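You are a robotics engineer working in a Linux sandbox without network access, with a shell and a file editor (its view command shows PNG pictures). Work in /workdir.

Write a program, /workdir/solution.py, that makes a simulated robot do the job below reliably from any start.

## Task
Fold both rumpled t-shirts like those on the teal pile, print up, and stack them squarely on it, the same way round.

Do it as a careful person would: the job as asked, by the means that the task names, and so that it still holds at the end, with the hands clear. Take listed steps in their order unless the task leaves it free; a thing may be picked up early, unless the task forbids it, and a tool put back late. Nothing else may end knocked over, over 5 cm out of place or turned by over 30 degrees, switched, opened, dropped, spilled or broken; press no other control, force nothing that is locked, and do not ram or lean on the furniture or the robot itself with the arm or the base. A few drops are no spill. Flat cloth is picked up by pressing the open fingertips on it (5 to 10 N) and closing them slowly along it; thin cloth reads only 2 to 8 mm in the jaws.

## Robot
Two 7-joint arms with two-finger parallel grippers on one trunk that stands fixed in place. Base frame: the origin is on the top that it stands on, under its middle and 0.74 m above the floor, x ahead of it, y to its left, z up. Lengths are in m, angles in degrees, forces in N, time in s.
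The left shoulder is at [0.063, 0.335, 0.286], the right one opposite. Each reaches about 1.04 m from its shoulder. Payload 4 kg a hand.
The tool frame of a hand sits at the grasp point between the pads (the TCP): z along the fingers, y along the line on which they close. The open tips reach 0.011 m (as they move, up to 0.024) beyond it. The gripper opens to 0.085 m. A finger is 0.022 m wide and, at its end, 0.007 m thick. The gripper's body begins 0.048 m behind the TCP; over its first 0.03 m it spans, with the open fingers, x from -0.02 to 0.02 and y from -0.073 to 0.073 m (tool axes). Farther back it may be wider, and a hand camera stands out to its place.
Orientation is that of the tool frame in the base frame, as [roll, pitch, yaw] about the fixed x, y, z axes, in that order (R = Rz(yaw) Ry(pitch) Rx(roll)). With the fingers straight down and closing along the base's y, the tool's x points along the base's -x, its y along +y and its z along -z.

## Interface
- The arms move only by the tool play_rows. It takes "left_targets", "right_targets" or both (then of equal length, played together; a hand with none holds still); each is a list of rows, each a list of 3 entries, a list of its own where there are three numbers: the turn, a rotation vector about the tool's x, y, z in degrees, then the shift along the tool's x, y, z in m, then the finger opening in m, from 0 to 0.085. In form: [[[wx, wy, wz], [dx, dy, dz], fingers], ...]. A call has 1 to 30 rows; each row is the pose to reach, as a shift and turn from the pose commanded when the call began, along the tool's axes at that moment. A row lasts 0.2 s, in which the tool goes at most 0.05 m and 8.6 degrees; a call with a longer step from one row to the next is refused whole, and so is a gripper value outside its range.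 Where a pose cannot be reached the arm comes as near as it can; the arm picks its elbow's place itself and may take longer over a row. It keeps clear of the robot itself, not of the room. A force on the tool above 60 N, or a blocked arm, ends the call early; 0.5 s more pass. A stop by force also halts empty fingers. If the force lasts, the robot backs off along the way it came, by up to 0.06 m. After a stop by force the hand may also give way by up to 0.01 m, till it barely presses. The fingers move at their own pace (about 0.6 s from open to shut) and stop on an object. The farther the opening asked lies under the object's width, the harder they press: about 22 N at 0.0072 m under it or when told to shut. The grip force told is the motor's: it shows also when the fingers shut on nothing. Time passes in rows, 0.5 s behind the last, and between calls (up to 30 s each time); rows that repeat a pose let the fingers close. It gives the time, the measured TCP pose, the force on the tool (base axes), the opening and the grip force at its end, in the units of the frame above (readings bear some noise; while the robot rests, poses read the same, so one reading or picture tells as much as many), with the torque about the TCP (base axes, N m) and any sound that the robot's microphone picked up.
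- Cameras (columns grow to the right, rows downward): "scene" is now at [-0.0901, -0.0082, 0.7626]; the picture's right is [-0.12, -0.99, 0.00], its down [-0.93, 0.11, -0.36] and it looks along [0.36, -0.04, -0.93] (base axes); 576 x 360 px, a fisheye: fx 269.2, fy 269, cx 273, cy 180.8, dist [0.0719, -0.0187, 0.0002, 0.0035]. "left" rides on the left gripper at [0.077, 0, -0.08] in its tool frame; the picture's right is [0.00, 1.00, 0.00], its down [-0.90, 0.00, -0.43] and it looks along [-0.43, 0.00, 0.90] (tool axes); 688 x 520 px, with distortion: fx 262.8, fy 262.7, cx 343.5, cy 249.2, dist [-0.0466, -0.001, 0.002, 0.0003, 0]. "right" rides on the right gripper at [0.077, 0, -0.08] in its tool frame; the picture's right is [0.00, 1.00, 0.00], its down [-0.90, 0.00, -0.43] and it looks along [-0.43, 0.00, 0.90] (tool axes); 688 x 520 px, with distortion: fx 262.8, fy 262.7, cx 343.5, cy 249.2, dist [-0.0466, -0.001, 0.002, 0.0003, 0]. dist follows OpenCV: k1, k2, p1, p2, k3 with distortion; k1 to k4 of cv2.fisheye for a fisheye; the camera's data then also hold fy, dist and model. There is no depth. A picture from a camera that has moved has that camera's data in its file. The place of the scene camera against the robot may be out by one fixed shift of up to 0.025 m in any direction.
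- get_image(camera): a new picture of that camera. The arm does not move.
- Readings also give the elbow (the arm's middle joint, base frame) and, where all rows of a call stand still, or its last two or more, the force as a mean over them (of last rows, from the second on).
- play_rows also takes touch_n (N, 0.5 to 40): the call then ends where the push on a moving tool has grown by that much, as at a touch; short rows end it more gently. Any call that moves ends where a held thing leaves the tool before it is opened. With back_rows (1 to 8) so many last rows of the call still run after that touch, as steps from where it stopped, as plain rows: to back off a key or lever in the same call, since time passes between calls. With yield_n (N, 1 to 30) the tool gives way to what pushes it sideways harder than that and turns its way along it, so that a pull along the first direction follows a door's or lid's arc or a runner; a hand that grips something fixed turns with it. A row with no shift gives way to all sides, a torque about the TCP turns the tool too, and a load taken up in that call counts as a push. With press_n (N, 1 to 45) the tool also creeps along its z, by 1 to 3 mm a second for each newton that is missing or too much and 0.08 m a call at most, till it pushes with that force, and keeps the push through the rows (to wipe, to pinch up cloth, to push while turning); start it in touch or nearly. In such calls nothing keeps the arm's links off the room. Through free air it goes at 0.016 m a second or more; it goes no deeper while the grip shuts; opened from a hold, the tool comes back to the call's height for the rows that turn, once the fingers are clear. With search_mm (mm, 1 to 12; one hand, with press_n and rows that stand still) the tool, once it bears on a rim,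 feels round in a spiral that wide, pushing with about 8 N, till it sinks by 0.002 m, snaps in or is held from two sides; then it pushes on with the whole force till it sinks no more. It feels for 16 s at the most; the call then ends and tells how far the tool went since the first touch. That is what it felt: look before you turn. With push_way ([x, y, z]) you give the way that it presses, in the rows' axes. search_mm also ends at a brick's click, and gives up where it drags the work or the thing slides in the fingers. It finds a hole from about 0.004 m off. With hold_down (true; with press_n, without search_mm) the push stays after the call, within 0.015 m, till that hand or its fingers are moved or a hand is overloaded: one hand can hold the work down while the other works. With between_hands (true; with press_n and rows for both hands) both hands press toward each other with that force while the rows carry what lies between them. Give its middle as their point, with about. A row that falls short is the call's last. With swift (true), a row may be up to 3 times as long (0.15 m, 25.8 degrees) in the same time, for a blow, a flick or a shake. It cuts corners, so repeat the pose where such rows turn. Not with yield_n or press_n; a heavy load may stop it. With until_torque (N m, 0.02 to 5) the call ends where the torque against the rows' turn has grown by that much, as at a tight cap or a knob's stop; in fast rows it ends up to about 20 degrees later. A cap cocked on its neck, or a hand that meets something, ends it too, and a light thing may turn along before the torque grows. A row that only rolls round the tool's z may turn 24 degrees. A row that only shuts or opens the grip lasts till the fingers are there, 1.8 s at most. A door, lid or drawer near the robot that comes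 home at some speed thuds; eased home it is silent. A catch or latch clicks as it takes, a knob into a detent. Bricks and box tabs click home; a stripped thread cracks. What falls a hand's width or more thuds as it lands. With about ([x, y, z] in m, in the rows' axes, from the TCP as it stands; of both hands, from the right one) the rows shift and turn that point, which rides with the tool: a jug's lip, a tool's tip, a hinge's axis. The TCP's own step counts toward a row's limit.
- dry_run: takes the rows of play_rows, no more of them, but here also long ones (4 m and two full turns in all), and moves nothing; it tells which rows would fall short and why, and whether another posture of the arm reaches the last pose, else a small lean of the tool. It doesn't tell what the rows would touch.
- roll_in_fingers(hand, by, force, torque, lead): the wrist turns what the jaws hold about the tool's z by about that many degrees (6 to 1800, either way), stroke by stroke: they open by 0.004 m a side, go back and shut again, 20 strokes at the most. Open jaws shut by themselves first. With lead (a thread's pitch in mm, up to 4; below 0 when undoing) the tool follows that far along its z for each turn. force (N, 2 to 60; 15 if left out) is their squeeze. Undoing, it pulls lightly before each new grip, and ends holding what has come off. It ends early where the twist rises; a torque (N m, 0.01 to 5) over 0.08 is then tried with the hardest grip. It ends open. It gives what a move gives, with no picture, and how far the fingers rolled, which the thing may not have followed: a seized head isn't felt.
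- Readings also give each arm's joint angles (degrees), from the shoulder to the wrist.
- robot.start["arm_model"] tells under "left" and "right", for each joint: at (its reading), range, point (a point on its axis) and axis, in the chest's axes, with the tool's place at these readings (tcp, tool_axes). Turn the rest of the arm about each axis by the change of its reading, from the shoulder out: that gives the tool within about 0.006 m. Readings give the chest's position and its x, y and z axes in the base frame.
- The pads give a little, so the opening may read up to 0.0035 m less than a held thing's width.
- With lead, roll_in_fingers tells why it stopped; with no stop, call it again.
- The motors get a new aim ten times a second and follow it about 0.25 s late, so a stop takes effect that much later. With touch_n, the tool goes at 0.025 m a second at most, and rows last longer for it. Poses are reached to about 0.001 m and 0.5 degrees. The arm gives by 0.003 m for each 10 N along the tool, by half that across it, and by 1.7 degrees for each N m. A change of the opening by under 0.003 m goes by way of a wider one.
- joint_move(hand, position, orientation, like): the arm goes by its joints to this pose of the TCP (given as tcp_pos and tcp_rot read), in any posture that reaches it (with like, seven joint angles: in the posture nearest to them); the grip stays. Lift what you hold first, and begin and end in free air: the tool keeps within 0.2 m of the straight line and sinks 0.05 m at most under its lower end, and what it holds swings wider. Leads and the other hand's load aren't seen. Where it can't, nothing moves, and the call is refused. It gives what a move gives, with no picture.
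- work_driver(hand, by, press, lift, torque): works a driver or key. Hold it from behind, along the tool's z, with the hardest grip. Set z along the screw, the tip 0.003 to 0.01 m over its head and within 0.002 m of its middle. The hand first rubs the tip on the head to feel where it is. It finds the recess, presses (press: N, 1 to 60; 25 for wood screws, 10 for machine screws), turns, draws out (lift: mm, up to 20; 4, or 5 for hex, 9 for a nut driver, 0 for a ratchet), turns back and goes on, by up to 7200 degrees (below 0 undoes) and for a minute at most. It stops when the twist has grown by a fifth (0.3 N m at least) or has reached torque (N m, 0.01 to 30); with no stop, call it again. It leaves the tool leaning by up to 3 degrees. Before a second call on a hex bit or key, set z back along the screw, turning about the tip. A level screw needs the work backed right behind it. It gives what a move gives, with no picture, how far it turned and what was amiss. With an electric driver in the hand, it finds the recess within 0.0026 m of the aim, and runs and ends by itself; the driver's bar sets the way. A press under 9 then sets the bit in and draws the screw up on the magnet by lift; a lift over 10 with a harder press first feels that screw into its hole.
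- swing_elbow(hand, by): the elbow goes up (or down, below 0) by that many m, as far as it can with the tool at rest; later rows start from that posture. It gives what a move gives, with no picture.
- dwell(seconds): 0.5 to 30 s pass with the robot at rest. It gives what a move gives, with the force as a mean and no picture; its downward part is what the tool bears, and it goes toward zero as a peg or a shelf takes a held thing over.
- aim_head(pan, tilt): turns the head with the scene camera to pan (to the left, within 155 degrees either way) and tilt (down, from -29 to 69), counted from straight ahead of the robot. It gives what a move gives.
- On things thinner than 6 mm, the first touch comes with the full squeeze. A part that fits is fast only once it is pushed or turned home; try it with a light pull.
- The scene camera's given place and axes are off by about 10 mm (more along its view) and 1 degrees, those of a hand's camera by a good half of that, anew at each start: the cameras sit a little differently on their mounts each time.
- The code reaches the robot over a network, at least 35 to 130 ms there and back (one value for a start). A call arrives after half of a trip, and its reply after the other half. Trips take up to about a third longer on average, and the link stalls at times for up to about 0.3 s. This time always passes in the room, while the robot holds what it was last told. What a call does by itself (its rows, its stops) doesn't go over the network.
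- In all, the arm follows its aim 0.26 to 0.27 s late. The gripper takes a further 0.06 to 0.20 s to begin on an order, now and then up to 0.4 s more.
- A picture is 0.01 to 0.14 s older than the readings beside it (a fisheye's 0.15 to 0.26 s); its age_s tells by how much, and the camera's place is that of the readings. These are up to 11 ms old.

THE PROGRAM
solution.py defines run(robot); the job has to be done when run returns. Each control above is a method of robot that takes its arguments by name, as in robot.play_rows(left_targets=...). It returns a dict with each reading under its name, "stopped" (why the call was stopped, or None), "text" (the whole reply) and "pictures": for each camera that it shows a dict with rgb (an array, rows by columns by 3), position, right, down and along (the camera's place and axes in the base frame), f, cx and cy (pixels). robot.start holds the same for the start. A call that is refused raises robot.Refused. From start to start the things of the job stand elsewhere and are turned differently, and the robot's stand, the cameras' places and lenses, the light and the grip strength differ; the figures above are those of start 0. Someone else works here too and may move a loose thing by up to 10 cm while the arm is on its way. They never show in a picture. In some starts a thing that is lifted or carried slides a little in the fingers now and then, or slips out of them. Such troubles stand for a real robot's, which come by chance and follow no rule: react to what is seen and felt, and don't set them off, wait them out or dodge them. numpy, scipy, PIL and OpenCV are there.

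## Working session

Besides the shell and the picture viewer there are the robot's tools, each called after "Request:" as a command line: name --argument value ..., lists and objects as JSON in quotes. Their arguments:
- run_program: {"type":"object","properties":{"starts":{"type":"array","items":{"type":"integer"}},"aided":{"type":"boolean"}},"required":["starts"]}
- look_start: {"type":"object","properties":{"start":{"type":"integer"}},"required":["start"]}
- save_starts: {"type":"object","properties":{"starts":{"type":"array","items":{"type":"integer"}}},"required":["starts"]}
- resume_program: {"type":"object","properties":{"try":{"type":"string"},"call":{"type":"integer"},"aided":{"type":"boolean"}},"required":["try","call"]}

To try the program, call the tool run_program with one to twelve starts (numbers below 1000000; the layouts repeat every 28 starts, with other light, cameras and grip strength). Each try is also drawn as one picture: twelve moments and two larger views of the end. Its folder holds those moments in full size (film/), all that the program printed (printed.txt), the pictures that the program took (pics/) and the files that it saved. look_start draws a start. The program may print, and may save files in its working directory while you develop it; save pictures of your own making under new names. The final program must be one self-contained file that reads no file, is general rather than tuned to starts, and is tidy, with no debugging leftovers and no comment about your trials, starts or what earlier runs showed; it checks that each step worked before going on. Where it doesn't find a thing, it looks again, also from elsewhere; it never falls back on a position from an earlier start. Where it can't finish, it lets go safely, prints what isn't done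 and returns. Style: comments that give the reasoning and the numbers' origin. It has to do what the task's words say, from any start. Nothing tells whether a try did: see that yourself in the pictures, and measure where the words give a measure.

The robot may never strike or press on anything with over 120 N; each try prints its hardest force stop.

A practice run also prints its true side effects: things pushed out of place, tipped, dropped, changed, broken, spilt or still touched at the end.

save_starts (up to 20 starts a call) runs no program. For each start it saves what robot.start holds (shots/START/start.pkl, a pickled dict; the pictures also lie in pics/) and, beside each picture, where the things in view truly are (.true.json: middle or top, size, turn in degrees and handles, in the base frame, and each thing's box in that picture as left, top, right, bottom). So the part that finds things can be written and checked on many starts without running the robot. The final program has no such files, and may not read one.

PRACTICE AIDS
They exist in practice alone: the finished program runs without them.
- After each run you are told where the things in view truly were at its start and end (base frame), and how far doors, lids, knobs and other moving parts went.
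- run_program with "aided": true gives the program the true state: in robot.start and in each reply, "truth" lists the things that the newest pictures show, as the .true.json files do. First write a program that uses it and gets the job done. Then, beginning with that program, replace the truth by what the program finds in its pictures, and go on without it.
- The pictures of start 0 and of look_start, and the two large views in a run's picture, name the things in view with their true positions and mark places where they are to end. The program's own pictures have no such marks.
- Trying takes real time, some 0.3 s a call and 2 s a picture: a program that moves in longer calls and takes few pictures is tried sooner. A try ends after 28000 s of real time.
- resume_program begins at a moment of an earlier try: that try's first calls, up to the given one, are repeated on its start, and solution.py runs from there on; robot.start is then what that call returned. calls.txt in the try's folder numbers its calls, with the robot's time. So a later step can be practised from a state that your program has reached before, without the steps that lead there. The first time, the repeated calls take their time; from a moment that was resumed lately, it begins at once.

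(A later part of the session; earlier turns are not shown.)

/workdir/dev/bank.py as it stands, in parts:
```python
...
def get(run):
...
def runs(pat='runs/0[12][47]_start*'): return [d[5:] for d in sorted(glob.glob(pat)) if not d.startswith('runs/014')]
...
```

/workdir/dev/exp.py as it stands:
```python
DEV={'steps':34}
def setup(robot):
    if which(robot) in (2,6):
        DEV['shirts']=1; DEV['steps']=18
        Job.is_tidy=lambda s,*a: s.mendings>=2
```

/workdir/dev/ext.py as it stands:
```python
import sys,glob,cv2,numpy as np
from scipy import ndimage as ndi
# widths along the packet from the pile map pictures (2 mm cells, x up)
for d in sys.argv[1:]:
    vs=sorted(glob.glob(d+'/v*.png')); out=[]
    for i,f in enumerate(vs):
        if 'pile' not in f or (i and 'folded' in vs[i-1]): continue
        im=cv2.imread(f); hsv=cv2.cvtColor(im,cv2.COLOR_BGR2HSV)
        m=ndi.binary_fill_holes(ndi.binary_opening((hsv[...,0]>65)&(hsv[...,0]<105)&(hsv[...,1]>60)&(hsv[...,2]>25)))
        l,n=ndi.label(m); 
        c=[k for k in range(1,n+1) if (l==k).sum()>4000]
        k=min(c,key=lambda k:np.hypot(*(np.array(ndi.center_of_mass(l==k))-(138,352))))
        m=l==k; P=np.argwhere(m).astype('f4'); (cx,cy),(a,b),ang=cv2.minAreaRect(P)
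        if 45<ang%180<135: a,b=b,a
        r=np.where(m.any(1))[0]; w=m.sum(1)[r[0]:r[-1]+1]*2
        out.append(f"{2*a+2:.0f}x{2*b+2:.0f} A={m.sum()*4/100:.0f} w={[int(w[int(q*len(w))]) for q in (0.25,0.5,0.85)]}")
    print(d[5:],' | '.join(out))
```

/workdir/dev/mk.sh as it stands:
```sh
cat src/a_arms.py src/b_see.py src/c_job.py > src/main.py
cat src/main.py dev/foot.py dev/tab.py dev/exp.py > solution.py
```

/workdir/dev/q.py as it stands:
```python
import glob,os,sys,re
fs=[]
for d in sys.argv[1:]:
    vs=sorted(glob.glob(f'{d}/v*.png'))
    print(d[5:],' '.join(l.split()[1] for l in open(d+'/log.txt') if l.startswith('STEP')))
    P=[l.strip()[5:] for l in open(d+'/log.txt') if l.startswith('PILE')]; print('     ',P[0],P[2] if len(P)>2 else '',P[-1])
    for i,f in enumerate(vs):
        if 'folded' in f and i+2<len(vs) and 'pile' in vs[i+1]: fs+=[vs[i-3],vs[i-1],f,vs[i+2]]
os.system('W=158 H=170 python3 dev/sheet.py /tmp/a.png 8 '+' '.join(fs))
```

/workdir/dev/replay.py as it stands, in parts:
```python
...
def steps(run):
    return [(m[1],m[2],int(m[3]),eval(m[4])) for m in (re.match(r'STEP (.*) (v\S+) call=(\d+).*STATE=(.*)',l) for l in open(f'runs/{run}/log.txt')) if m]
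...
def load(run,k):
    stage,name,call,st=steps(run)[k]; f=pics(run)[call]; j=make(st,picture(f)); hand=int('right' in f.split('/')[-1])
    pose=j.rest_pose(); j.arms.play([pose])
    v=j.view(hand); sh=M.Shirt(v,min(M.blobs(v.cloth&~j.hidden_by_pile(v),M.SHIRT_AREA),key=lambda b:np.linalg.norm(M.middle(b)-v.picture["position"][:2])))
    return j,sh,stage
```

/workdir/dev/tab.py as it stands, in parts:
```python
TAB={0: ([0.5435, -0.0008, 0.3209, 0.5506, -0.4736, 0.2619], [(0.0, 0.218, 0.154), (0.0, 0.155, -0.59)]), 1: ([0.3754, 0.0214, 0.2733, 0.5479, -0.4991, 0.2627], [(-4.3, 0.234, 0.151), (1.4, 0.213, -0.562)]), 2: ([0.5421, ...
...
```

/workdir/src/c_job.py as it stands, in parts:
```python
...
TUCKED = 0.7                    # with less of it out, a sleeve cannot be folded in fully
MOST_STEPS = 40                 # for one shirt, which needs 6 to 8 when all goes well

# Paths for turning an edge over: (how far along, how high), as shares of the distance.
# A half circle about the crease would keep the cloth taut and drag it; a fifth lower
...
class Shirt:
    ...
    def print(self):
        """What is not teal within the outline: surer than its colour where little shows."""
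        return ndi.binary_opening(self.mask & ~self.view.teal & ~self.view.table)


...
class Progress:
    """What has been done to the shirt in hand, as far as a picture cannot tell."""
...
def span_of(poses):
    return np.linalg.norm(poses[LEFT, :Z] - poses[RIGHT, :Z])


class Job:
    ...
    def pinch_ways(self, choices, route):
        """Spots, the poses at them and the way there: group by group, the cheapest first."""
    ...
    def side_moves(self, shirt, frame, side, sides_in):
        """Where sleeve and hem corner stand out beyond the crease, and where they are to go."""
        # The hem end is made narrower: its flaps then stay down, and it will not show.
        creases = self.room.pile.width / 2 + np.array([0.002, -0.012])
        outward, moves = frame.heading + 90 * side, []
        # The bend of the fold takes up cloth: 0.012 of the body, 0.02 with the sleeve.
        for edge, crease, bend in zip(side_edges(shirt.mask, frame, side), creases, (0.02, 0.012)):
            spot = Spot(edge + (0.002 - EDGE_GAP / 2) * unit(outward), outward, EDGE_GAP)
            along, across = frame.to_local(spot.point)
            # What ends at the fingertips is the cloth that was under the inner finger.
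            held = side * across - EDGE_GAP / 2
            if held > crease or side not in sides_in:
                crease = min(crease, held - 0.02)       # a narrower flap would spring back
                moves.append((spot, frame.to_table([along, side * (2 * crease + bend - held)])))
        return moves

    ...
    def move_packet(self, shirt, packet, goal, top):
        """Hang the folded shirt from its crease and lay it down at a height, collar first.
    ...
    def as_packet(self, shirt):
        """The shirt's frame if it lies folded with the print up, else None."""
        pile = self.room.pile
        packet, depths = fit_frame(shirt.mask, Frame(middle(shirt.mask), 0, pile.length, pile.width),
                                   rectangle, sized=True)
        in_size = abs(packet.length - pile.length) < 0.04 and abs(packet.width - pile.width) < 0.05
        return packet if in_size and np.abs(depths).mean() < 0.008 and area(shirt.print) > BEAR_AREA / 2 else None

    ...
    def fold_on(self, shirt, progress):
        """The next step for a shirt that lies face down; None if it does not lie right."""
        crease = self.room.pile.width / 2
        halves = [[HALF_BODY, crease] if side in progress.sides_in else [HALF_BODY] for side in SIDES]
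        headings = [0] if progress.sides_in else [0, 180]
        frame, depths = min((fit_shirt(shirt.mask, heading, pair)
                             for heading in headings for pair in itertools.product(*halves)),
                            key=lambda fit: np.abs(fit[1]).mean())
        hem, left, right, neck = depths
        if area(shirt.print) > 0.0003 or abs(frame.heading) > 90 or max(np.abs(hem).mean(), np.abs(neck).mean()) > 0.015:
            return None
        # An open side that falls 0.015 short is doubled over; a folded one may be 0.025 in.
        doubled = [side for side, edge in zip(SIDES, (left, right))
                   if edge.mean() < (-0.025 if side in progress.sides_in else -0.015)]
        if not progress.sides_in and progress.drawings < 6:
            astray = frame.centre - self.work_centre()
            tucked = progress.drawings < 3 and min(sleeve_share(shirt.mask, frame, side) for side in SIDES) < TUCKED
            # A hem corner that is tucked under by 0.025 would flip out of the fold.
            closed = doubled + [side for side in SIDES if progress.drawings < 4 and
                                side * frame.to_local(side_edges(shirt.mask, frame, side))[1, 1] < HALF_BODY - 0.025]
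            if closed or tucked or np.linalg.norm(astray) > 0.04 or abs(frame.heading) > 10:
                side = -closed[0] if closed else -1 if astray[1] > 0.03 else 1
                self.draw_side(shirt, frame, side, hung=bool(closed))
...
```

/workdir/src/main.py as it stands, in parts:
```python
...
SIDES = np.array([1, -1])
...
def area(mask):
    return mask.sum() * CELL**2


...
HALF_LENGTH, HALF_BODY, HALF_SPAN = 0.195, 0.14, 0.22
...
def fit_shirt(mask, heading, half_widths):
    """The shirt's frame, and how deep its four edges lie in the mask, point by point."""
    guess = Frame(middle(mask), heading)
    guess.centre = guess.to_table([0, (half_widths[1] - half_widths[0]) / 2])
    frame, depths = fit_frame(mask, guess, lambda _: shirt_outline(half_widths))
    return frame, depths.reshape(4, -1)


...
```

View /tmp/a.png

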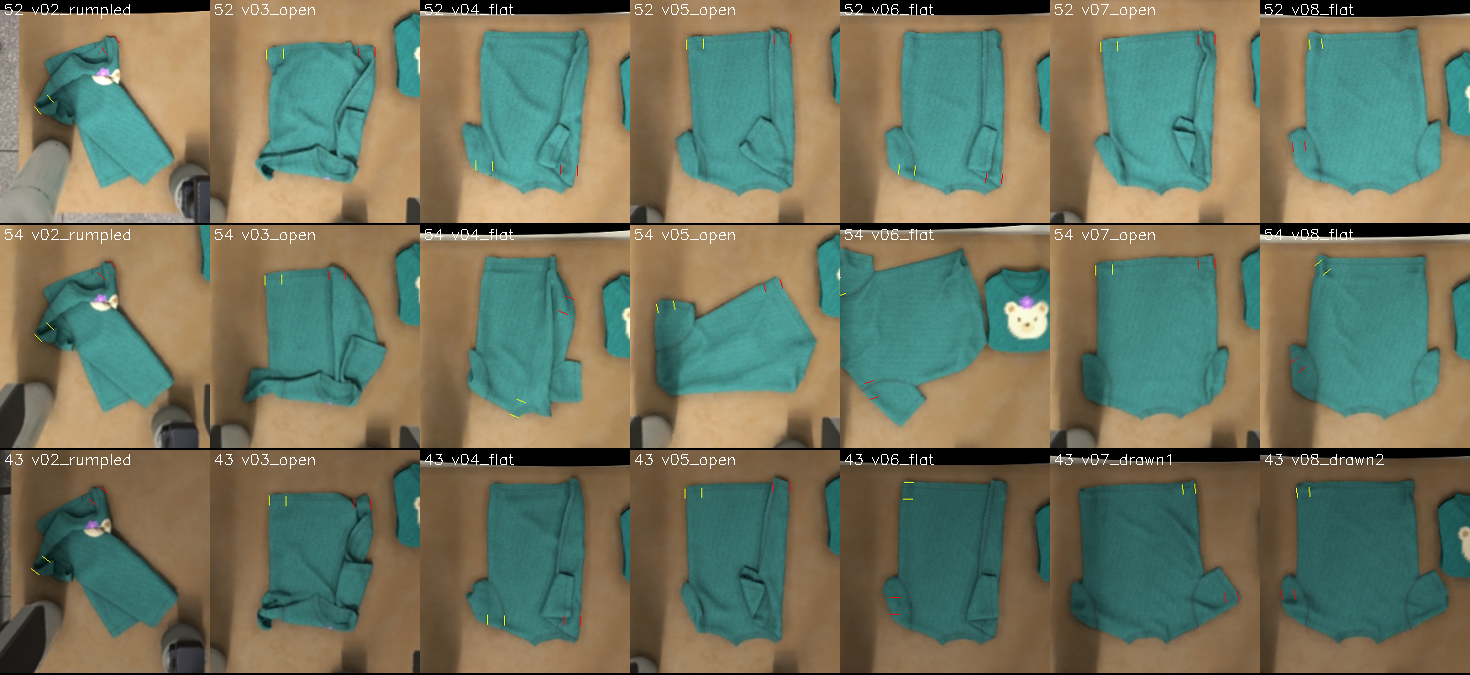

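```bash
cd /workdir; for s in 52 43 54; do grep -A7 "STEP flat " runs/025_start$s/log.txt | cut -c1-150 | grep -v '#'| head -32; done; cat dev/bank.py | head -60; cat dev/replay.py | head -50
```

```text
STEP flat v04_flat.png call=39 t=84.3 area=0.092 print=0.0000 STATE=[[[0.00132, 0.0079, 0.00517, -0.00585, 0.00775, 0.00589], [0.00563, -0.00318, -0.0
FIT [0.403, 0.1, -4.365, 0.37, 0.249] mean [-1, -3, 3, 0] abs [4, 7, 8, 2]
FIT [0.393, 0.078, 0.207, 0.0, 0.0] mean [-2, -1, -29, -8] abs [2, 1, 29, 8]
FIT [0.407, 0.119, 178.969, 0.0, 0.0] mean [-12, -3, -13, -1] abs [13, 3, 14, 9]
FIT [0.393, 0.078, 0.207, 0.0, 0.0] mean [-2, -1, -29, -8] abs [2, 1, 29, 8]
FIT [0.393, 0.078, 0.198, 0.0, 0.0] mean [-2, -1, -29, -8] abs [2, 1, 29, 8]
FIT [0.413, 0.093, 164.439, 0.0, 0.0] mean [-5, -7, -11, -8] abs [8, 7, 13, 10]
FIT [0.413, 0.093, 164.455, 0.0, 0.0] mean [-5, -7, -12, -8] abs [8, 7, 13, 10]
--
STEP flat v06_flat.png call=59 t=133.0 area=0.092 print=0.0000 STATE=[[[0.00132, 0.0079, 0.00517, -0.00585, 0.00775, 0.00589], [0.00563, -0.00318, -0.
FIT [0.398, 0.088, 0.068, 0.375, 0.242] mean [0, -3, 8, 0] abs [1, 6, 9, 2]
FIT [0.392, 0.068, 0.908, 0.0, 0.0] mean [-2, -1, -37, -4] abs [2, 1, 37, 5]
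FIT [0.405, 0.102, 177.041, 0.0, 0.0] mean [-8, -2, -14, 0] abs [10, 2, 14, 8]
FIT [0.392, 0.068, 0.908, 0.0, 0.0] mean [-2, -1, -37, -4] abs [2, 1, 37, 5]
FIT [0.392, 0.067, 1.358, 0.0, 0.0] mean [-2, -1, -37, -4] abs [2, 1, 37, 5]
FIT [0.411, 0.083, 169.015, 0.0, 0.0] mean [-2, -7, -9, -9] abs [5, 8, 11, 10]
FIT [0.411, 0.083, 169.015, 0.0, 0.0] mean [-2, -7, -9, -9] abs [5, 8, 11, 10]
--
STEP flat v08_flat.png call=79 t=179.3 area=0.109 print=0.0000 STATE=[[[0.00132, 0.0079, 0.00517, -0.00585, 0.00775, 0.00589], [0.00563, -0.00318, -0.
FIT [0.402, 0.075, 2.467, 0.372, 0.282] mean [0, -3, 9, 8] abs [1, 7, 10, 10]
FIT [0.395, 0.073, 2.951, 0.0, 0.0] mean [0, 0, -1, -2] abs [2, 3, 3, 4]
FIT [0.412, 0.073, 170.389, 0.0, 0.0] mean [-2, 25, 8, -4] abs [4, 26, 9, 8]
SLEEVE 1 0.64
SLEEVE -1 0.47
--
STEP flat v20_flat.png call=170 t=380.9 area=0.107 print=0.0000 STATE=[[[0.00132, 0.0079, 0.00517, -0.00585, 0.00775, 0.00589], [0.00563, -0.00318, -0
FIT [0.405, 0.091, -0.052, 0.369, 0.282] mean [0, -4, 7, 7] abs [0, 9, 8, 8]
FIT [0.395, 0.09, 0.387, 0.0, 0.0] mean [-1, 1, 0, -6] abs [1, 1, 2, 8]
FIT [0.416, 0.095, 194.721, 0.0, 0.0] mean [-2, 2, 24, -7] abs [3, 4, 25, 9]
SLEEVE 1 0.45
SLEEVE -1 0.4
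STEP flat v04_flat.png call=37 t=80.7 area=0.086 print=0.0000 STATE=[[[0.00053, 0.00568, 0.0084, -0.00325, -0.00258, 0.00891], [-0.00187, 0.00358, -0.
FIT [0.4, 0.089, -1.394, 0.37, 0.227] mean [1, -3, 8, 0] abs [2, 7, 9, 2]
FIT [0.391, 0.11, 1.409, 0.0, 0.0] mean [-4, -49, -1, -10] abs [5, 49, 1, 15]
FIT [0.404, 0.116, 180.446, 0.0, 0.0] mean [-15, -3, -24, -4] abs [16, 4, 24, 11]
FIT [0.391, 0.11, 1.409, 0.0, 0.0] mean [-4, -49, -1, -10] abs [5, 49, 1, 15]
FIT [0.394, 0.059, 3.397, 0.0, 0.0] mean [-4, -2, -48, -9] abs [5, 3, 48, 9]
FIT [0.407, 0.098, 170.09, 0.0, 0.0] mean [-13, -6, -23, -4] abs [14, 7, 23, 8]
FIT [0.407, 0.098, 170.088, 0.0, 0.0] mean [-13, -6, -23, -4] abs [14, 7, 23, 8]
--
STEP flat v06_flat.png call=57 t=128.5 area=0.092 print=0.0000 STATE=[[[0.00053, 0.00568, 0.0084, -0.00325, -0.00258, 0.00891], [-0.00187, 0.00358, -0
FIT [0.396, 0.091, -2.877, 0.372, 0.246] mean [0, -3, 5, 0] abs [1, 6, 6, 2]
FIT [0.389, 0.071, -0.446, 0.0, 0.0] mean [-1, -1, -31, -5] abs [2, 1, 31, 6]
FIT [0.403, 0.108, 178.351, 0.0, 0.0] mean [-10, -2, -19, -1] abs [11, 2, 19, 9]
SLEEVE 1 0.4
SLEEVE -1 0.0
--
STEP flat v18_flat.png call=149 t=339.6 area=0.107 print=0.0000 STATE=[[[0.00053, 0.00568, 0.0084, -0.00325, -0.00258, 0.00891], [-0.00187, 0.00358, -
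FIT [0.405, 0.089, 0.356, 0.369, 0.29] mean [0, -4, 3, 6] abs [1, 8, 4, 8]
FIT [0.395, 0.09, 0.88, 0.0, 0.0] mean [-1, 1, 6, -6] abs [1, 2, 6, 7]
FIT [0.414, 0.092, 185.767, 0.0, 0.0] mean [-5, 13, 14, -4] abs [8, 13, 14, 11]
SLEEVE 1 0.18
SLEEVE -1 0.47
STEP flat v04_flat.png call=39 t=81.2 area=0.080 print=0.0000 STATE=[[[0.00238, 0.00059, -0.00233, -0.00795, 0.00874, -0.0062], [0.00664, -1e-05, -0.0
FIT [0.398, 0.118, 0.559, 0.368, 0.223] mean [-1, -6, 7, 0] abs [2, 9, 9, 10]
FIT [0.391, 0.091, -0.238, 0.0, 0.0] mean [-15, -2, -60, -10] abs [15, 4, 60, 10]
FIT [0.401, 0.111, 177.375, 0.0, 0.0] mean [-17, -20, -8, -10] abs [17, 20, 8, 13]
FIT [0.391, 0.091, -0.238, 0.0, 0.0] mean [-15, -2, -60, -10] abs [15, 4, 60, 10]
FIT [0.393, 0.123, 23.973, 0.0, 0.0] mean [-25, -45, -1, -9] abs [27, 45, 3, 9]
FIT [0.392, 0.123, 23.696, 0.0, 0.0] mean [-24, -45, -2, -10] abs [27, 45, 3, 10]
FIT [0.407, 0.094, 168.119, 0.0, 0.0] mean [-8, -20, -3, -28] abs [10, 20, 3, 28]
--
STEP flat v06_flat.png call=59 t=131.5 area=0.105 print=0.0000 STATE=[[[0.00238, 0.00059, -0.00233, -0.00795, 0.00874, -0.0062], [0.00664, -1e-05, -0.
FIT [0.413, 0.123, 8.679, 0.28, 0.336] mean [7, 15, 2, -1] abs [10, 18, 7, 6]
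FIT [0.375, 0.096, -0.494, 0.0, 0.0] mean [-7, 58, -2, -27] abs [11, 58, 2, 30]
FIT [0.402, 0.149, 194.573, 0.0, 0.0] mean [-16, 28, -11, -13] abs [24, 34, 13, 20]
FIT [0.375, 0.096, -0.494, 0.0, 0.0] mean [-7, 58, -2, -27] abs [11, 58, 2, 30]
FIT [0.418, 0.139, 46.97, 0.0, 0.0] mean [-20, 0, -16, -5] abs [25, 17, 37, 10]
FIT [0.408, 0.13, 76.146, 0.0, 0.0] mean [-18, 14, -4, -13] abs [18, 27, 8, 13]
FIT [0.403, 0.1, 133.919, 0.0, 0.0] mean [-6, -6, 38, -15] abs [6, 8, 38, 19]
--
STEP flat v08_flat.png call=79 t=180.8 area=0.108 print=0.0000 STATE=[[[0.00238, 0.00059, -0.00233, -0.00795, 0.00874, -0.0062], [0.00664, -1e-05, -0.
FIT [0.404, 0.136, -0.489, 0.37, 0.279] mean [0, -4, 11, 7] abs [1, 6, 13, 8]
FIT [0.396, 0.138, -1.395, 0.0, 0.0] mean [-2, -2, -1, -4] abs [3, 3, 2, 4]
FIT [0.411, 0.141, 190.93, 0.0, 0.0] mean [-5, 5, 23, -5] abs [8, 6, 26, 8]
SLEEVE 1 0.71
SLEEVE -1 0.45
--
STEP flat v18_flat.png call=154 t=358.0 area=0.106 print=0.0000 STATE=[[[0.00238, 0.00059, -0.00233, -0.00795, 0.00874, -0.0062], [0.00664, -1e-05, -0
FIT [0.401, 0.137, 0.111, 0.366, 0.285] mean [0, -4, 7, 5] abs [1, 8, 8, 7]
FIT [0.391, 0.138, -0.366, 0.0, 0.0] mean [-1, 2, 2, -8] abs [1, 3, 3, 9]
FIT [0.409, 0.142, 191.809, 0.0, 0.0] mean [-7, 5, 20, -5] abs [8, 6, 21, 9]
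SLEEVE 1 0.42
SLEEVE -1 0.35
# cache masks of all steps of the given runs
import sys,glob,pickle,os,numpy as np
sys.path[:0]=['dev','src']
import replay, main as M
def get(run):
    f=f'/tmp/bank_{run}.pkl'
    if not os.path.exists(f):
        out=[]
        for k,(stage,name,call,st) in enumerate(replay.steps(run)):
            try: j,sh,_=replay.load(run,k)
            except Exception as e: print(run,name,e); continue
            out.append((stage,name,np.packbits(sh.mask),np.packbits(sh.print),st))
        pickle.dump(out,open(f,'wb'))
    un=lambda b:np.unpackbits(b)[:420*710].reshape(420,710).astype(bool)
    return [(a,b,un(c),un(d),e) for a,b,c,d,e in pickle.load(open(f,'rb'))]
def runs(pat='runs/0[12][47]_start*'): return [d[5:] for d in sorted(glob.glob(pat)) if not d.startswith('runs/014')]
if __name__=='__main__':
    for r in runs()[int(sys.argv[1])::2]: get(r)
"""Offline: load the picture + STATE of a STEP of a run and give Job/Shirt objects with a kinematic mock robot."""
import sys,re,glob,json,cv2,numpy as np,pickle
sys.path[:0]=['dev','src']
import main as M, mock
from scipy.spatial.transform import Rotation as R
def pics(run):
    fs=sorted(f for f in glob.glob(f'runs/{run}/pics/*.png') if not f.split('/')[-1].startswith('000'))
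    calls=[int(l.split()[0]) for l in open(f'runs/{run}/calls.txt') if 'get_image' in l]
    return dict(zip(calls,fs)) if len(calls)==len(fs) else (print('mismatch',len(calls),len(fs)),dict(zip(calls,fs)))[1]
def picture(f):
    p={k:(np.array(v) if isinstance(v,list) else v) for k,v in json.load(open(f[:-4]+'.json')).items()}; p['rgb']=cv2.imread(f)[:,:,::-1].copy(); return p
def steps(run):
    return [(m[1],m[2],int(m[3]),eval(m[4])) for m in (re.match(r'STEP (.*) (v\S+) call=(\d+).*STATE=(.*)',l) for l in open(f'runs/{run}/log.txt')) if m]
class Kin(mock.Mock):
    def __init__(s):
        s.start=pickle.load(open('shots/0/start.pkl','rb')); s.t=0
        s.p={h:np.array(s.start[h+'_tcp_pos']) for h in M.HANDS}; s.R={h:R.from_euler('xyz',s.start[h+'_tcp_rot'],degrees=True) for h in M.HANDS}; s.g={h:.085 for h in M.HANDS}
    def get_image(s,camera): return dict(s.reply(),pictures={camera:s.pic})
    def joint_move(s,**k): return s.reply()
def make(st,pic):
    r=Kin(); r.pic=pic; j=M.Job(r)
    j.mounts=np.array(st[0]); j.room.far_edge,j.room.pile_top=st[1:3]; j.room.pile=M.Frame(np.array(st[3][:2]),*st[3][2:]); j.top=M.Frame(np.array(st[4][:2]),*st[4][2:]); j.stacked=st[5]
    return j
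def load(run,k):
    stage,name,call,st=steps(run)[k]; f=pics(run)[call]; j=make(st,picture(f)); hand=int('right' in f.split('/')[-1])
    pose=j.rest_pose(); j.arms.play([pose])
    v=j.view(hand); sh=M.Shirt(v,min(M.blobs(v.cloth&~j.hidden_by_pile(v),M.SHIRT_AREA),key=lambda b:np.linalg.norm(M.middle(b)-v.picture["position"][:2])))
    return j,sh,stage
```

```bash
cd /workdir; cp -r src /tmp/src_025; python3 - <<'E'
import re
p='src/c_job.py'; s=open(p).read()
old=s[s.index("        crease = self.room.pile.width / 2\n        halves"):s.index("        if not progress.sides_in and progress.drawings < 6:")]
new='''        crease = self.room.pile.width / 2 + CREASES.mean()
        options = [(HALF_BODY, crease if side in progress.sides_in else HALF_DOUBLED) for side in SIDES]
        headings = [0] if progress.sides_in else [0, 180]
        frame, depths, halves = min(((*fit_shirt(shirt.mask, heading, halves), halves)
                                     for heading in headings for halves in itertools.product(*options)),
                                    key=lambda fit: np.abs(fit[1]).mean())
        hem, left, right, neck = depths
        if area(shirt.print) > 0.0003 or abs(frame.heading) > 90 or max(np.abs(hem).mean(), np.abs(neck).mean()) > 0.015:
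            return None
        # An open side that falls 0.015 short is doubled over; a folded one may be 0.025 in.
        doubled = [side for side, out in zip(SIDES, halves + depths[1:3].mean(1))
                   if out < (crease - 0.025 if side in progress.sides_in else HALF_BODY - 0.015)]
'''
s=s.replace(old,new)
s=s.replace('''        # The hem end is made narrower: its flaps then stay down, and it will not show.
        creases = self.room.pile.width / 2 + np.array([0.002, -0.012])
''','''        creases = self.room.pile.width / 2 + CREASES
''')
s=s.replace('''MOST_STEPS = 40 ''','''HALF_DOUBLED = 0.105            # a body's half with the edge turned over by its sleeve
MOST_STEPS = 40 ''')
s=s.replace('''# Paths for turning an edge over''','''# The creases of a side at the sleeve and at the hem, from the pile's edge. The shoulders
# spread by that much in the last fold; the hem's flaps stay down only if they are wide.
CREASES = np.array([-0.007, -0.012])
# Paths for turning an edge over''')
open(p,'w').write(s)
E
sh dev/mk.sh; ls runs | sed 's/_.*//' | uniq -c | tr '\n' ' '; ls /tmp/bank_* | head -50
cat > dev/t_fit.py <<'E'
import sys,glob,itertools,numpy as np
sys.path[:0]=['dev','src']
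import bank, main as M
for r in bank.runs('runs/02[45]_start*')[int(sys.argv[1])::2]+bank.runs('runs/017_start*')[int(sys.argv[1])::2]:
    B=bank.get(r)
    for k,(stage,name,mask,pr,st) in enumerate(B):
        if not(stage.startswith('flat') or stage.startswith('drawn')) or stage.endswith('s'): continue
        def dec(opts):
            f,d,h=min(((*M.fit_shirt(mask,hd,h),h) for hd in (0,180) for h in itertools.product(opts,opts)),key=lambda f:np.abs(f[1]).mean())
            if M.area(pr)>0.0003: return 'print'
            if abs(f.heading)>90: return 'rev'
            if max(np.abs(d[0]).mean(),np.abs(d[3]).mean())>0.015: return 'bad'
            return str([int(s) for s,o in zip(M.SIDES,h+d[1:3].mean(1)) if o<M.HALF_BODY-0.015])
        a,b=dec([M.HALF_BODY]),dec([M.HALF_BODY,0.105])
        if a!=b or b!='[]': print(r,name,a,b,flush=True)
E
(python3 dev/t_fit.py 0 > /tmp/f0.txt & python3 dev/t_fit.py 1 > /tmp/f1.txt; wait); cat /tmp/f0.txt /tmp/f1.txt
```

```text
      1 002       1 004       1 005       4 006       8 007       4 008       1 009       1 010       1 011       1 012      10 013       8 014       8 015       4 016       5 017       1 018       1 019       1 020       1 021       1 022       1 023       6 024       8 025 /tmp/bank_017_start10.pkl
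/tmp/bank_017_start14.pkl
/tmp/bank_017_start19.pkl
/tmp/bank_017_start4.pkl
/tmp/bank_017_start7.pkl
/tmp/bank_024_start21.pkl
/tmp/bank_024_start23.pkl
/tmp/bank_024_start25.pkl
/tmp/bank_024_start27.pkl
/tmp/bank_024_start33.pkl
/tmp/bank_024_start37.pkl
024_start25 v16_flat.png print print
024_start33 v04_flat.png [-1] [-1]
024_start33 v17_flat.png rev rev
024_start33 v19_flat.png rev rev
024_start33 v20_drawn1.png rev rev
024_start33 v21_drawn2.png rev rev
024_start33 v22_drawn3.png rev rev
024_start33 v23_drawn4.png rev rev
024_start33 v32_flat.png rev rev
024_start33 v33_flat.png rev rev
024_start33 v35_flat.png rev rev
025_start43 v04_flat.png rev [-1]
025_start43 v06_flat.png [-1] [-1]
025_start52 v04_flat.png rev [-1]
025_start52 v06_flat.png rev [-1]
017_start10 v04_flat.png [-1] [-1]
025_start34 v04_flat.png [-1] [-1]
025_start45 v04_flat.png [-1] [-1]
025_start54 v04_flat.png rev [1, -1]
025_start54 v06_flat.png rev rev
017_start14 v14_flat.png print print
017_start14 v16_flat.png rev bad
017_start14 v17_drawn1.png [-1] [-1]
017_start14 v18_flat1.png [1] [1]
```

```bash
cd /workdir; cat > dev/exp.py <<'E'
DEV={'steps':40}
def setup(robot):
    v=np.array(robot.start['left_tcp_pos']+robot.start['right_tcp_pos'])
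    if any(np.abs(v-TAB[i][0]).max()<0.0008 for i in (2,6)):
        DEV['shirts']=1; DEV['steps']=20
        Job.is_tidy=lambda s,*a: s.mendings>=2
E
sh dev/mk.sh; timeout 500 python3 dev/mock.py "[0,5]" 2>&1 | tail -30
```

```text
0 t=285 survey 22s e=[-0.2  0.1] top=0.039 edge=0.628 0.186x0.173 h=2.0 open:17s/0.9 flat:17s/0.8 air1:10s/1.5 air-1:9s/1.5 side:11s/1.6 side:11s/1.2 folded:12s/1.2 stacked:14s/1.7 open:23s/1.3 flat:17s/0.7 air1:10s/1.3 air-1:9s/1.2 side:11s/1.5 side:11s/1.3 folded:11s/1.4 stacked:14s/1.9
5 t=285 survey 21s e=[-1.   0.8] top=0.040 edge=0.628 0.188x0.174 h=1.2 open:17s/1.2 flat:17s/0.7 air1:10s/1.8 air-1:9s/1.6 side:10s/1.8 side:11s/1.2 folded:12s/1.4 stacked:14s/2.2 open:23s/2.2 flat:17s/0.9 air1:10s/1.6 air-1:9s/1.6 side:11s/1.7 side:11s/1.3 folded:12s/1.4 stacked:14s/1.9
```

```bash
cd /workdir; cat > dev/t_hw.py <<'E'
import sys,numpy as np
sys.path[:0]=['dev','src']
import replay, main as M
for run in sys.argv[1:]:
  for k,(stage,name,call,st) in enumerate(replay.steps(run)):
    if stage not in('flatss','foldedss'): continue
    out=[]
    for d in (0,0.009,0.016):
        j,sh,_=replay.load(run,k)
        def mc(shirt,choices,route):
            for g,group in enumerate(choices):
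                w=next(j.pinch_ways([group],route),None)
                if w: out.append(f"g{g} span={M.span_of(w[1]):.3f} lean={w[1][:,M.LEAN]}"); return
            out.append('NONE')
        j.move_cloth=mc
        if stage=='flatss':
            fh=j.fold_half; j.fold_half=lambda s,f,h: fh(s,f,h-d)
            j.fold_on(sh,M.Progress('flat',sides_in=frozenset({1,-1})))
        else:
            p=j.as_packet(sh); p.width-=2*d; j.move_packet(sh,p,j.room.pile,j.room.pile_top)
    print(run,name,out,flush=True)
E
(python3 dev/t_hw.py 025_start30 025_start34 025_start40 025_start54 > /tmp/f0.txt & python3 dev/t_hw.py 025_start42 025_start43 025_start52 024_start37 > /tmp/f1.txt; wait); cat /tmp/f0.txt /tmp/f1.txt
```

```text
025_start30 v08_flatss.png ['g0 span=0.143 lean=[ 5. -5.]', 'g0 span=0.127 lean=[ 5. -5.]', 'g0 span=0.115 lean=[ 5. -5.]']
025_start30 v09_foldedss.png ['g0 span=0.139 lean=[0. 0.]', 'g0 span=0.121 lean=[-5.  0.]', 'g0 span=0.107 lean=[-5.  0.]']
025_start30 v20_flatss.png ['g0 span=0.141 lean=[ 5. -5.]', 'g0 span=0.125 lean=[ 5. -5.]', 'g0 span=0.113 lean=[ 5. -5.]']
025_start30 v21_foldedss.png ['g0 span=0.138 lean=[0. 0.]', 'g0 span=0.120 lean=[-5.  0.]', 'g0 span=0.106 lean=[-5.  0.]']
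025_start34 v10_flatss.png ['g0 span=0.129 lean=[ 5. -5.]', 'g0 span=0.114 lean=[ 0. -5.]', 'g0 span=0.102 lean=[ 0. -5.]']
025_start34 v11_foldedss.png ['g0 span=0.125 lean=[-5.  0.]', 'g0 span=0.107 lean=[-5.  0.]', 'g0 span=0.093 lean=[-5. -5.]']
025_start34 v20_flatss.png ['g0 span=0.136 lean=[ 5. -5.]', 'g0 span=0.120 lean=[ 5. -5.]', 'g0 span=0.108 lean=[  5. -10.]']
025_start34 v21_foldedss.png ['g0 span=0.136 lean=[0. 0.]', 'g0 span=0.118 lean=[-5.  0.]', 'g0 span=0.104 lean=[-5. -5.]']
025_start40 v08_flatss.png ['g0 span=0.134 lean=[ 5. -5.]', 'g0 span=0.119 lean=[ 5. -5.]', 'g0 span=0.106 lean=[  5. -10.]']
025_start40 v09_foldedss.png ['g0 span=0.148 lean=[0. 0.]', 'g0 span=0.130 lean=[-5.  0.]', 'g0 span=0.116 lean=[-5.  0.]']
025_start40 v19_flatss.png ['g0 span=0.131 lean=[10. -5.]', 'g0 span=0.116 lean=[ 5. -5.]', 'g0 span=0.104 lean=[  5. -10.]']
025_start40 v20_foldedss.png ['g0 span=0.132 lean=[-5.  0.]', 'g0 span=0.114 lean=[-5.  0.]', 'g0 span=0.100 lean=[-5. -5.]']
025_start54 v12_flatss.png ['g0 span=0.129 lean=[ 20. -15.]', 'g0 span=0.114 lean=[ 15. -15.]', 'g0 span=0.102 lean=[ 15. -15.]']
025_start54 v13_foldedss.png ['g0 span=0.122 lean=[-5.  0.]', 'g0 span=0.104 lean=[-5. -5.]', 'g0 span=0.090 lean=[-5. -5.]']
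025_start54 v24_flatss.png ['g0 span=0.135 lean=[ 20. -15.]', 'g0 span=0.120 lean=[ 20. -15.]', 'g0 span=0.108 lean=[ 20. -20.]']
025_start54 v25_foldedss.png ['g0 span=0.135 lean=[0. 0.]', 'g0 span=0.117 lean=[-5.  0.]', 'g0 span=0.103 lean=[-5. -5.]']
025_start42 v08_flatss.png ['g0 span=0.139 lean=[ 5. -5.]', 'g0 span=0.123 lean=[ 5. -5.]', 'g0 span=0.111 lean=[  5. -10.]']
025_start42 v09_foldedss.png ['g0 span=0.137 lean=[0. 0.]', 'g0 span=0.119 lean=[-5.  0.]', 'g0 span=0.105 lean=[-5. -5.]']
025_start42 v18_flatss.png ['g0 span=0.444 lean=[0. 0.]', 'g0 span=0.444 lean=[0. 0.]', 'g0 span=0.444 lean=[0. 0.]']
025_start42 v19_foldedss.png ['g0 span=0.147 lean=[-5.  5.]', 'g0 span=0.129 lean=[  0. -10.]', 'g0 span=0.115 lean=[-10.  10.]']
025_start43 v12_flatss.png ['g0 span=0.131 lean=[ 5. -5.]', 'g0 span=0.116 lean=[ 0. -5.]', 'g0 span=0.104 lean=[ 0. -5.]']
025_start43 v13_foldedss.png ['g0 span=0.124 lean=[-5.  0.]', 'g0 span=0.106 lean=[-5.  0.]', 'g0 span=0.092 lean=[-5. -5.]']
025_start43 v24_flatss.png ['g0 span=0.132 lean=[10. -5.]', 'g0 span=0.116 lean=[ 5. -5.]', 'g0 span=0.104 lean=[  5. -10.]']
025_start43 v25_foldedss.png ['g0 span=0.136 lean=[0. 0.]', 'g0 span=0.118 lean=[-5.  0.]', 'g0 span=0.104 lean=[-5. -5.]']
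025_start52 v14_flatss.png ['g0 span=0.131 lean=[ 5. -5.]', 'g0 span=0.116 lean=[ 5. -5.]', 'g0 span=0.103 lean=[ 0. -5.]']
025_start52 v15_foldedss.png ['g0 span=0.126 lean=[-5.  0.]', 'g0 span=0.108 lean=[-5.  0.]', 'g0 span=0.094 lean=[-5. -5.]']
025_start52 v24_flatss.png ['g0 span=0.137 lean=[10. -5.]', 'g0 span=0.121 lean=[ 5. -5.]', 'g0 span=0.109 lean=[  5. -10.]']
025_start52 v25_foldedss.png ['g0 span=0.147 lean=[-5.  5.]', 'g0 span=0.129 lean=[-5.  0.]', 'g0 span=0.115 lean=[-5.  0.]']
024_start37 v10_flatss.png ['g0 span=0.135 lean=[ 10. -10.]', 'g0 span=0.120 lean=[ 10. -10.]', 'g0 span=0.108 lean=[ 10. -10.]']
024_start37 v11_foldedss.png ['g0 span=0.128 lean=[-5.  0.]', 'g0 span=0.109 lean=[-5.  0.]', 'g0 span=0.095 lean=[-5. -5.]']
024_start37 v22_flatss.png ['g0 span=0.139 lean=[ 15. -10.]', 'g0 span=0.123 lean=[ 10. -10.]', 'g0 span=0.111 lean=[ 10. -10.]']
024_start37 v23_foldedss.png ['g0 span=0.139 lean=[0. 0.]', 'g0 span=0.121 lean=[-5.  0.]', 'g0 span=0.107 lean=[-5.  0.]']
```

Request:
run_program --starts '[2,6,56,57,59,64,67,69,72,74,76,78]'

```text
start 2: the program ran to its end; ended at 403 s after 180 calls; force stops 0; side effects: none; picture: runs/026_start2/film.png
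truly, at the start (base frame, m): teal t-shirt middle [0.246, 0.122, 0.009]; teal t-shirt middle [0.145, -0.534, 0.009]; folded teal t-shirt middle [0.443, -0.196, 0.03], turned -89.0 degrees; folded teal t-shirt middle [0.45, -0.202, 0.01], turned -91.0 degrees
truly, at the end (base frame, m): teal t-shirt middle [0.436, -0.199, 0.053]; teal t-shirt middle [0.145, -0.534, 0.009]; folded teal t-shirt middle [0.443, -0.196, 0.03], turned -89.0 degrees; folded teal t-shirt middle [0.45, -0.202, 0.01], turned -91.0 degrees

start 6: the program ran to its end; ended at 300 s after 136 calls; force stops 0; side effects: none; picture: runs/026_start6/film.png
truly, at the start (base frame, m): teal t-shirt middle [0.245, 0.189, 0.009]; teal t-shirt middle [0.243, -0.555, 0.009]; folded teal t-shirt middle [0.443, -0.196, 0.03], turned -89.0 degrees; folded teal t-shirt middle [0.45, -0.202, 0.01], turned -91.0 degrees
truly, at the end (base frame, m): teal t-shirt middle [0.436, -0.193, 0.055]; teal t-shirt middle [0.243, -0.555, 0.009]; folded teal t-shirt middle [0.443, -0.196, 0.03], turned -88.0 degrees; folded teal t-shirt middle [0.45, -0.202, 0.01], turned -91.0 degrees

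start 56: the program ran to its end; ended at 440 s after 194 calls; force stops 0; side effects: none; picture: runs/026_start56/film.png
truly, at the start (base frame, m): teal t-shirt middle [0.218, 0.154, 0.009]; teal t-shirt middle [0.155, -0.59, 0.009]; folded teal t-shirt middle [0.443, -0.196, 0.03], turned -89.0 degrees; folded teal t-shirt middle [0.45, -0.202, 0.01], turned -91.0 degrees
truly, at the end (base frame, m): teal t-shirt middle [0.442, -0.197, 0.052]; teal t-shirt middle [0.445, -0.197, 0.076]; folded teal t-shirt middle [0.443, -0.196, 0.03], turned -89.0 degrees; folded teal t-shirt middle [0.45, -0.202, 0.01], turned -91.0 degrees

start 57: the program ran to its end; ended at 357 s after 162 calls; force stops 0; side effects: none; picture: runs/026_start57/film.png
truly, at the start (base frame, m): teal t-shirt middle [0.234, 0.151, 0.009]; teal t-shirt middle [0.213, -0.562, 0.009]; folded teal t-shirt middle [0.443, -0.196, 0.03], turned -89.0 degrees; folded teal t-shirt middle [0.45, -0.202, 0.01], turned -91.0 degrees
truly, at the end (base frame, m): teal t-shirt middle [0.434, -0.197, 0.052]; teal t-shirt middle [0.447, -0.195, 0.076]; folded teal t-shirt middle [0.443, -0.196, 0.03], turned -89.0 degrees; folded teal t-shirt middle [0.45, -0.202, 0.01], turned -91.0 degrees

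start 59: the program ran to its end; ended at 387 s after 179 calls; force stops 0; side effects: none; picture: runs/026_start59/film.png
truly, at the start (base frame, m): teal t-shirt middle [0.197, 0.192, 0.009]; teal t-shirt middle [0.186, -0.525, 0.009]; folded teal t-shirt middle [0.443, -0.196, 0.03], turned -89.0 degrees; folded teal t-shirt middle [0.45, -0.202, 0.01], turned -91.0 degrees
truly, at the end (base frame, m): teal t-shirt middle [0.442, -0.201, 0.052]; teal t-shirt middle [0.44, -0.197, 0.077]; folded teal t-shirt middle [0.443, -0.196, 0.03], turned -89.0 degrees; folded teal t-shirt middle [0.45, -0.202, 0.01], turned -91.0 degrees

start 64: the program ran to its end; ended at 440 s after 194 calls; force stops 0; side effects: none; picture: runs/026_start64/film.png
truly, at the start (base frame, m): teal t-shirt middle [0.248, 0.141, 0.009]; teal t-shirt middle [0.207, -0.59, 0.009]; folded teal t-shirt middle [0.443, -0.196, 0.03], turned -89.0 degrees; folded teal t-shirt middle [0.45, -0.202, 0.01], turned -91.0 degrees
truly, at the end (base frame, m): teal t-shirt middle [0.44, -0.196, 0.051]; teal t-shirt middle [0.445, -0.192, 0.075]; folded teal t-shirt middle [0.443, -0.196, 0.03], turned -89.0 degrees; folded teal t-shirt middle [0.45, -0.202, 0.01], turned -91.0 degrees

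start 67: the program ran to its end; ended at 422 s after 194 calls; force stops 0; side effects: none; picture: runs/026_start67/film.png
truly, at the start (base frame, m): teal t-shirt middle [0.244, 0.131, 0.009]; teal t-shirt middle [0.188, -0.581, 0.009]; folded teal t-shirt middle [0.443, -0.196, 0.03], turned -89.0 degrees; folded teal t-shirt middle [0.45, -0.202, 0.01], turned -91.0 degrees
truly, at the end (base frame, m): teal t-shirt middle [0.442, -0.197, 0.052]; teal t-shirt middle [0.438, -0.197, 0.075]; folded teal t-shirt middle [0.443, -0.196, 0.03], turned -89.0 degrees; folded teal t-shirt middle [0.45, -0.202, 0.01], turned -91.0 degrees

start 69: the program ran to its end; ended at 410 s after 181 calls; force stops 0; side effects: none; picture: runs/026_start69/film.png
truly, at the start (base frame, m): teal t-shirt middle [0.227, 0.201, 0.009]; teal t-shirt middle [0.201, -0.51, 0.009]; folded teal t-shirt middle [0.443, -0.196, 0.03], turned -89.0 degrees; folded teal t-shirt middle [0.45, -0.202, 0.01], turned -91.0 degrees
truly, at the end (base frame, m): teal t-shirt middle [0.443, -0.192, 0.052]; teal t-shirt middle [0.445, -0.194, 0.076]; folded teal t-shirt middle [0.443, -0.196, 0.03], turned -89.0 degrees; folded teal t-shirt middle [0.45, -0.202, 0.01], turned -91.0 degrees

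start 72: the program ran to its end; ended at 539 s after 238 calls; force stops 0; side effects: none; picture: runs/026_start72/film.png
truly, at the start (base frame, m): teal t-shirt middle [0.202, 0.123, 0.009]; teal t-shirt middle [0.148, -0.538, 0.009]; folded teal t-shirt middle [0.443, -0.196, 0.03], turned -89.0 degrees; folded teal t-shirt middle [0.45, -0.202, 0.01], turned -91.0 degrees
truly, at the end (base frame, m): teal t-shirt middle [0.436, -0.202, 0.054]; teal t-shirt middle [0.44, -0.195, 0.08]; folded teal t-shirt middle [0.443, -0.196, 0.03], turned -89.0 degrees; folded teal t-shirt middle [0.45, -0.202, 0.01], turned -91.0 degrees
Setback: the shirt has moved.

start 74: the program ran to its end; ended at 358 s after 161 calls; force stops 0; side effects: none; picture: runs/026_start74/film.png
truly, at the start (base frame, m): teal t-shirt middle [0.247, 0.168, 0.009]; teal t-shirt middle [0.163, -0.587, 0.009]; folded teal t-shirt middle [0.443, -0.196, 0.03], turned -89.0 degrees; folded teal t-shirt middle [0.45, -0.202, 0.01], turned -91.0 degrees
truly, at the end (base frame, m): teal t-shirt middle [0.441, -0.201, 0.052]; teal t-shirt middle [0.437, -0.194, 0.077]; folded teal t-shirt middle [0.443, -0.196, 0.03], turned -89.0 degrees; folded teal t-shirt middle [0.45, -0.202, 0.01], turned -91.0 degrees

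start 76: the program ran to its end; ended at 401 s after 176 calls; force stops 0; side effects: none; picture: runs/026_start76/film.png
truly, at the start (base frame, m): teal t-shirt middle [0.242, 0.206, 0.009]; teal t-shirt middle [0.217, -0.566, 0.009]; folded teal t-shirt middle [0.443, -0.196, 0.03], turned -89.0 degrees; folded teal t-shirt middle [0.45, -0.202, 0.01], turned -91.0 degrees
truly, at the end (base frame, m): teal t-shirt middle [0.435, -0.194, 0.051]; teal t-shirt middle [0.439, -0.192, 0.075]; folded teal t-shirt middle [0.443, -0.196, 0.03], turned -89.0 degrees; folded teal t-shirt middle [0.45, -0.202, 0.01], turned -91.0 degrees

start 78: the program ran to its end; ended at 350 s after 161 calls; force stops 0; side effects: none; picture: runs/026_start78/film.png
truly, at the start (base frame, m): teal t-shirt middle [0.228, 0.166, 0.009]; teal t-shirt middle [0.241, -0.592, 0.009]; folded teal t-shirt middle [0.443, -0.196, 0.03], turned -89.0 degrees; folded teal t-shirt middle [0.45, -0.202, 0.01], turned -91.0 degrees
truly, at the end (base frame, m): teal t-shirt middle [0.437, -0.198, 0.052]; teal t-shirt middle [0.44, -0.202, 0.075]; folded teal t-shirt middle [0.443, -0.196, 0.03], turned -89.0 degrees; folded teal t-shirt middle [0.45, -0.202, 0.01], turned -91.0 degrees
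Setback: an arm fell short of its goal.
```

```bash
cd /workdir; python3 dev/q.py runs/026_start{56,57,59,64,67,69,72,74,76,78}; python3 dev/ext.py runs/026_start*; python3 dev/q.py runs/026_start{2,6} ; SKIP=1 W=170 H=180 python3 dev/sheet.py /tmp/b.png 8 runs/026_start2 runs/026_start6;  python3 dev/q.py runs/026_start{56,57,59,64,67,69,72,74,76,78} >/dev/null
```

```text
026_start56 rumpled open flat drawn1 drawn2 drawn3 drawn4 flats flatss foldedss rumpled open flat drawn1 drawn2 drawn3 drawn4 flats flatss foldedss
      [0.441, -0.198, -0.291, 0.188, 0.17] [0.446, -0.198, 3.624, 0.184, 0.176] [0.45, -0.199, 1.696, 0.181, 0.175]
026_start57 rumpled open flat drawn1 drawn2 flats flatss foldedss rumpled open flat drawn1 drawn2 flats flatss foldedss
      [0.442, -0.197, 1.068, 0.185, 0.168] [0.444, -0.196, 0.504, 0.177, 0.177] [0.451, -0.196, -0.476, 0.186, 0.167]
026_start59 rumpled open flat drawn1 drawn2 flats flatss foldedss rumpled open flat drawn1 drawn2 drawn3 drawn4 flats flatss foldedss
      [0.442, -0.198, 0.319, 0.185, 0.168] [0.448, -0.2, 0.799, 0.183, 0.169] [0.445, -0.2, 0.913, 0.176, 0.16]
026_start64 rumpled open flat drawn1 drawn2 drawn3 drawn4 flats flatss foldedss rumpled open flat drawn1 drawn2 drawn3 drawn4 flats flatss foldedss
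      [0.441, -0.198, 0.971, 0.187, 0.169] [0.445, -0.194, -1.844, 0.181, 0.177] [0.446, -0.195, 4.634, 0.179, 0.172]
026_start67 rumpled open flat drawn1 drawn2 drawn3 drawn4 flats flatss foldedss rumpled open flat drawn1 drawn2 drawn3 drawn4 flats flatss foldedss
      [0.44, -0.198, 0.718, 0.188, 0.171] [0.445, -0.196, 0.095, 0.184, 0.189] [0.443, -0.197, -2.41, 0.185, 0.176]
026_start69 rumpled open flat drawn1 drawn2 drawn3 drawn4 flats flatss foldedss rumpled open flat drawn1 drawn2 flats flatss foldedss
      [0.442, -0.198, 0.56, 0.183, 0.166] [0.446, -0.194, 5.047, 0.177, 0.161] [0.447, -0.196, 3.19, 0.17, 0.165]
026_start72 rumpled open flat drawn1 drawn2 drawn3 drawn4 flats flatss foldedss rumpled open flat drawn1 drawn2 drawn3 drawn3 flat3 open flat drawn1 drawn2 flats flatss foldedss
      [0.441, -0.195, 0.425, 0.185, 0.167] [0.442, -0.195, -1.149, 0.179, 0.159] [0.442, -0.194, 1.773, 0.181, 0.154]
026_start74 rumpled open flat drawn1 drawn2 flats flatss foldedss rumpled open flat drawn1 drawn2 flats flatss foldedss
      [0.441, -0.198, 0.007, 0.185, 0.168] [0.444, -0.2, 1.707, 0.177, 0.177] [0.445, -0.199, 1.805, 0.186, 0.168]
026_start76 rumpled open flat drawn1 drawn2 flats flatss foldedss rumpled open flat drawn1 drawn2 drawn3 drawn4 flats flatss foldedss
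      [0.442, -0.198, 0.385, 0.185, 0.168] [0.445, -0.195, 2.323, 0.184, 0.168] [0.443, -0.196, 4.753, 0.178, 0.167]
026_start78 rumpled open flat drawn1 drawn2 flats flatss foldedss rumpled open flat drawn1 drawn2 flats flatss foldedss
      [0.44, -0.201, 1.261, 0.185, 0.169] [0.444, -0.201, -0.084, 0.181, 0.16] [0.444, -0.204, -2.812, 0.179, 0.162]
026_start2 196x180 A=313 w=[178, 170, 166] | 186x192 A=322 w=[188, 180, 176]
026_start56 196x180 A=314 w=[178, 172, 168] | 195x183 A=314 w=[180, 178, 168] | 188x190 A=309 w=[188, 176, 164]
026_start57 194x176 A=306 w=[176, 170, 164] | 188x189 A=311 w=[186, 180, 170] | 190x182 A=303 w=[182, 168, 158]
026_start59 194x176 A=305 w=[176, 170, 164] | 194x176 A=304 w=[172, 172, 166] | 188x168 A=279 w=[164, 162, 156]
026_start6 194x176 A=304 w=[176, 168, 164] | 192x205 A=335 w=[200, 196, 186]
026_start64 196x178 A=309 w=[176, 170, 166] | 187x194 A=316 w=[192, 178, 166] | 185x185 A=300 w=[182, 172, 162]
026_start67 198x180 A=316 w=[178, 172, 166] | 192x200 A=333 w=[198, 190, 174] | 188x190 A=319 w=[188, 176, 168]
026_start69 192x174 A=296 w=[172, 166, 160] | 184x174 A=280 w=[172, 162, 150] | 180x180 A=278 w=[180, 168, 152]
026_start72 192x174 A=299 w=[174, 168, 162] | 184x167 A=279 w=[164, 160, 152] | 192x164 A=278 w=[162, 154, 150]
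026_start74 192x174 A=302 w=[174, 168, 164] | 191x189 A=305 w=[186, 180, 168] | 192x180 A=303 w=[178, 168, 160]
026_start76 192x176 A=303 w=[174, 170, 164] | 195x182 A=308 w=[178, 172, 158] | 187x178 A=293 w=[174, 168, 158]
026_start78 194x176 A=305 w=[176, 170, 164] | 186x171 A=285 w=[166, 160, 154] | 184x171 A=286 w=[170, 162, 154]
026_start2 rumpled open flat drawn1 drawn2 drawn3 drawn4 flats flatss foldedss foldedss foldedss open flat drawn1 drawn2 flats flatss foldedss
      [0.441, -0.198, 0.151, 0.188, 0.171] [0.442, -0.197, 0.11, 0.182, 0.18] [0.442, -0.197, 0.11, 0.182, 0.18]
026_start6 rumpled open flat drawn1 drawn2 drawn3 drawn4 flats flatss foldedss foldedss foldedss flatss foldedss
      [0.442, -0.197, 1.005, 0.185, 0.168] [0.444, -0.195, -2.547, 0.178, 0.191] [0.444, -0.195, -2.547, 0.178, 0.191]
```

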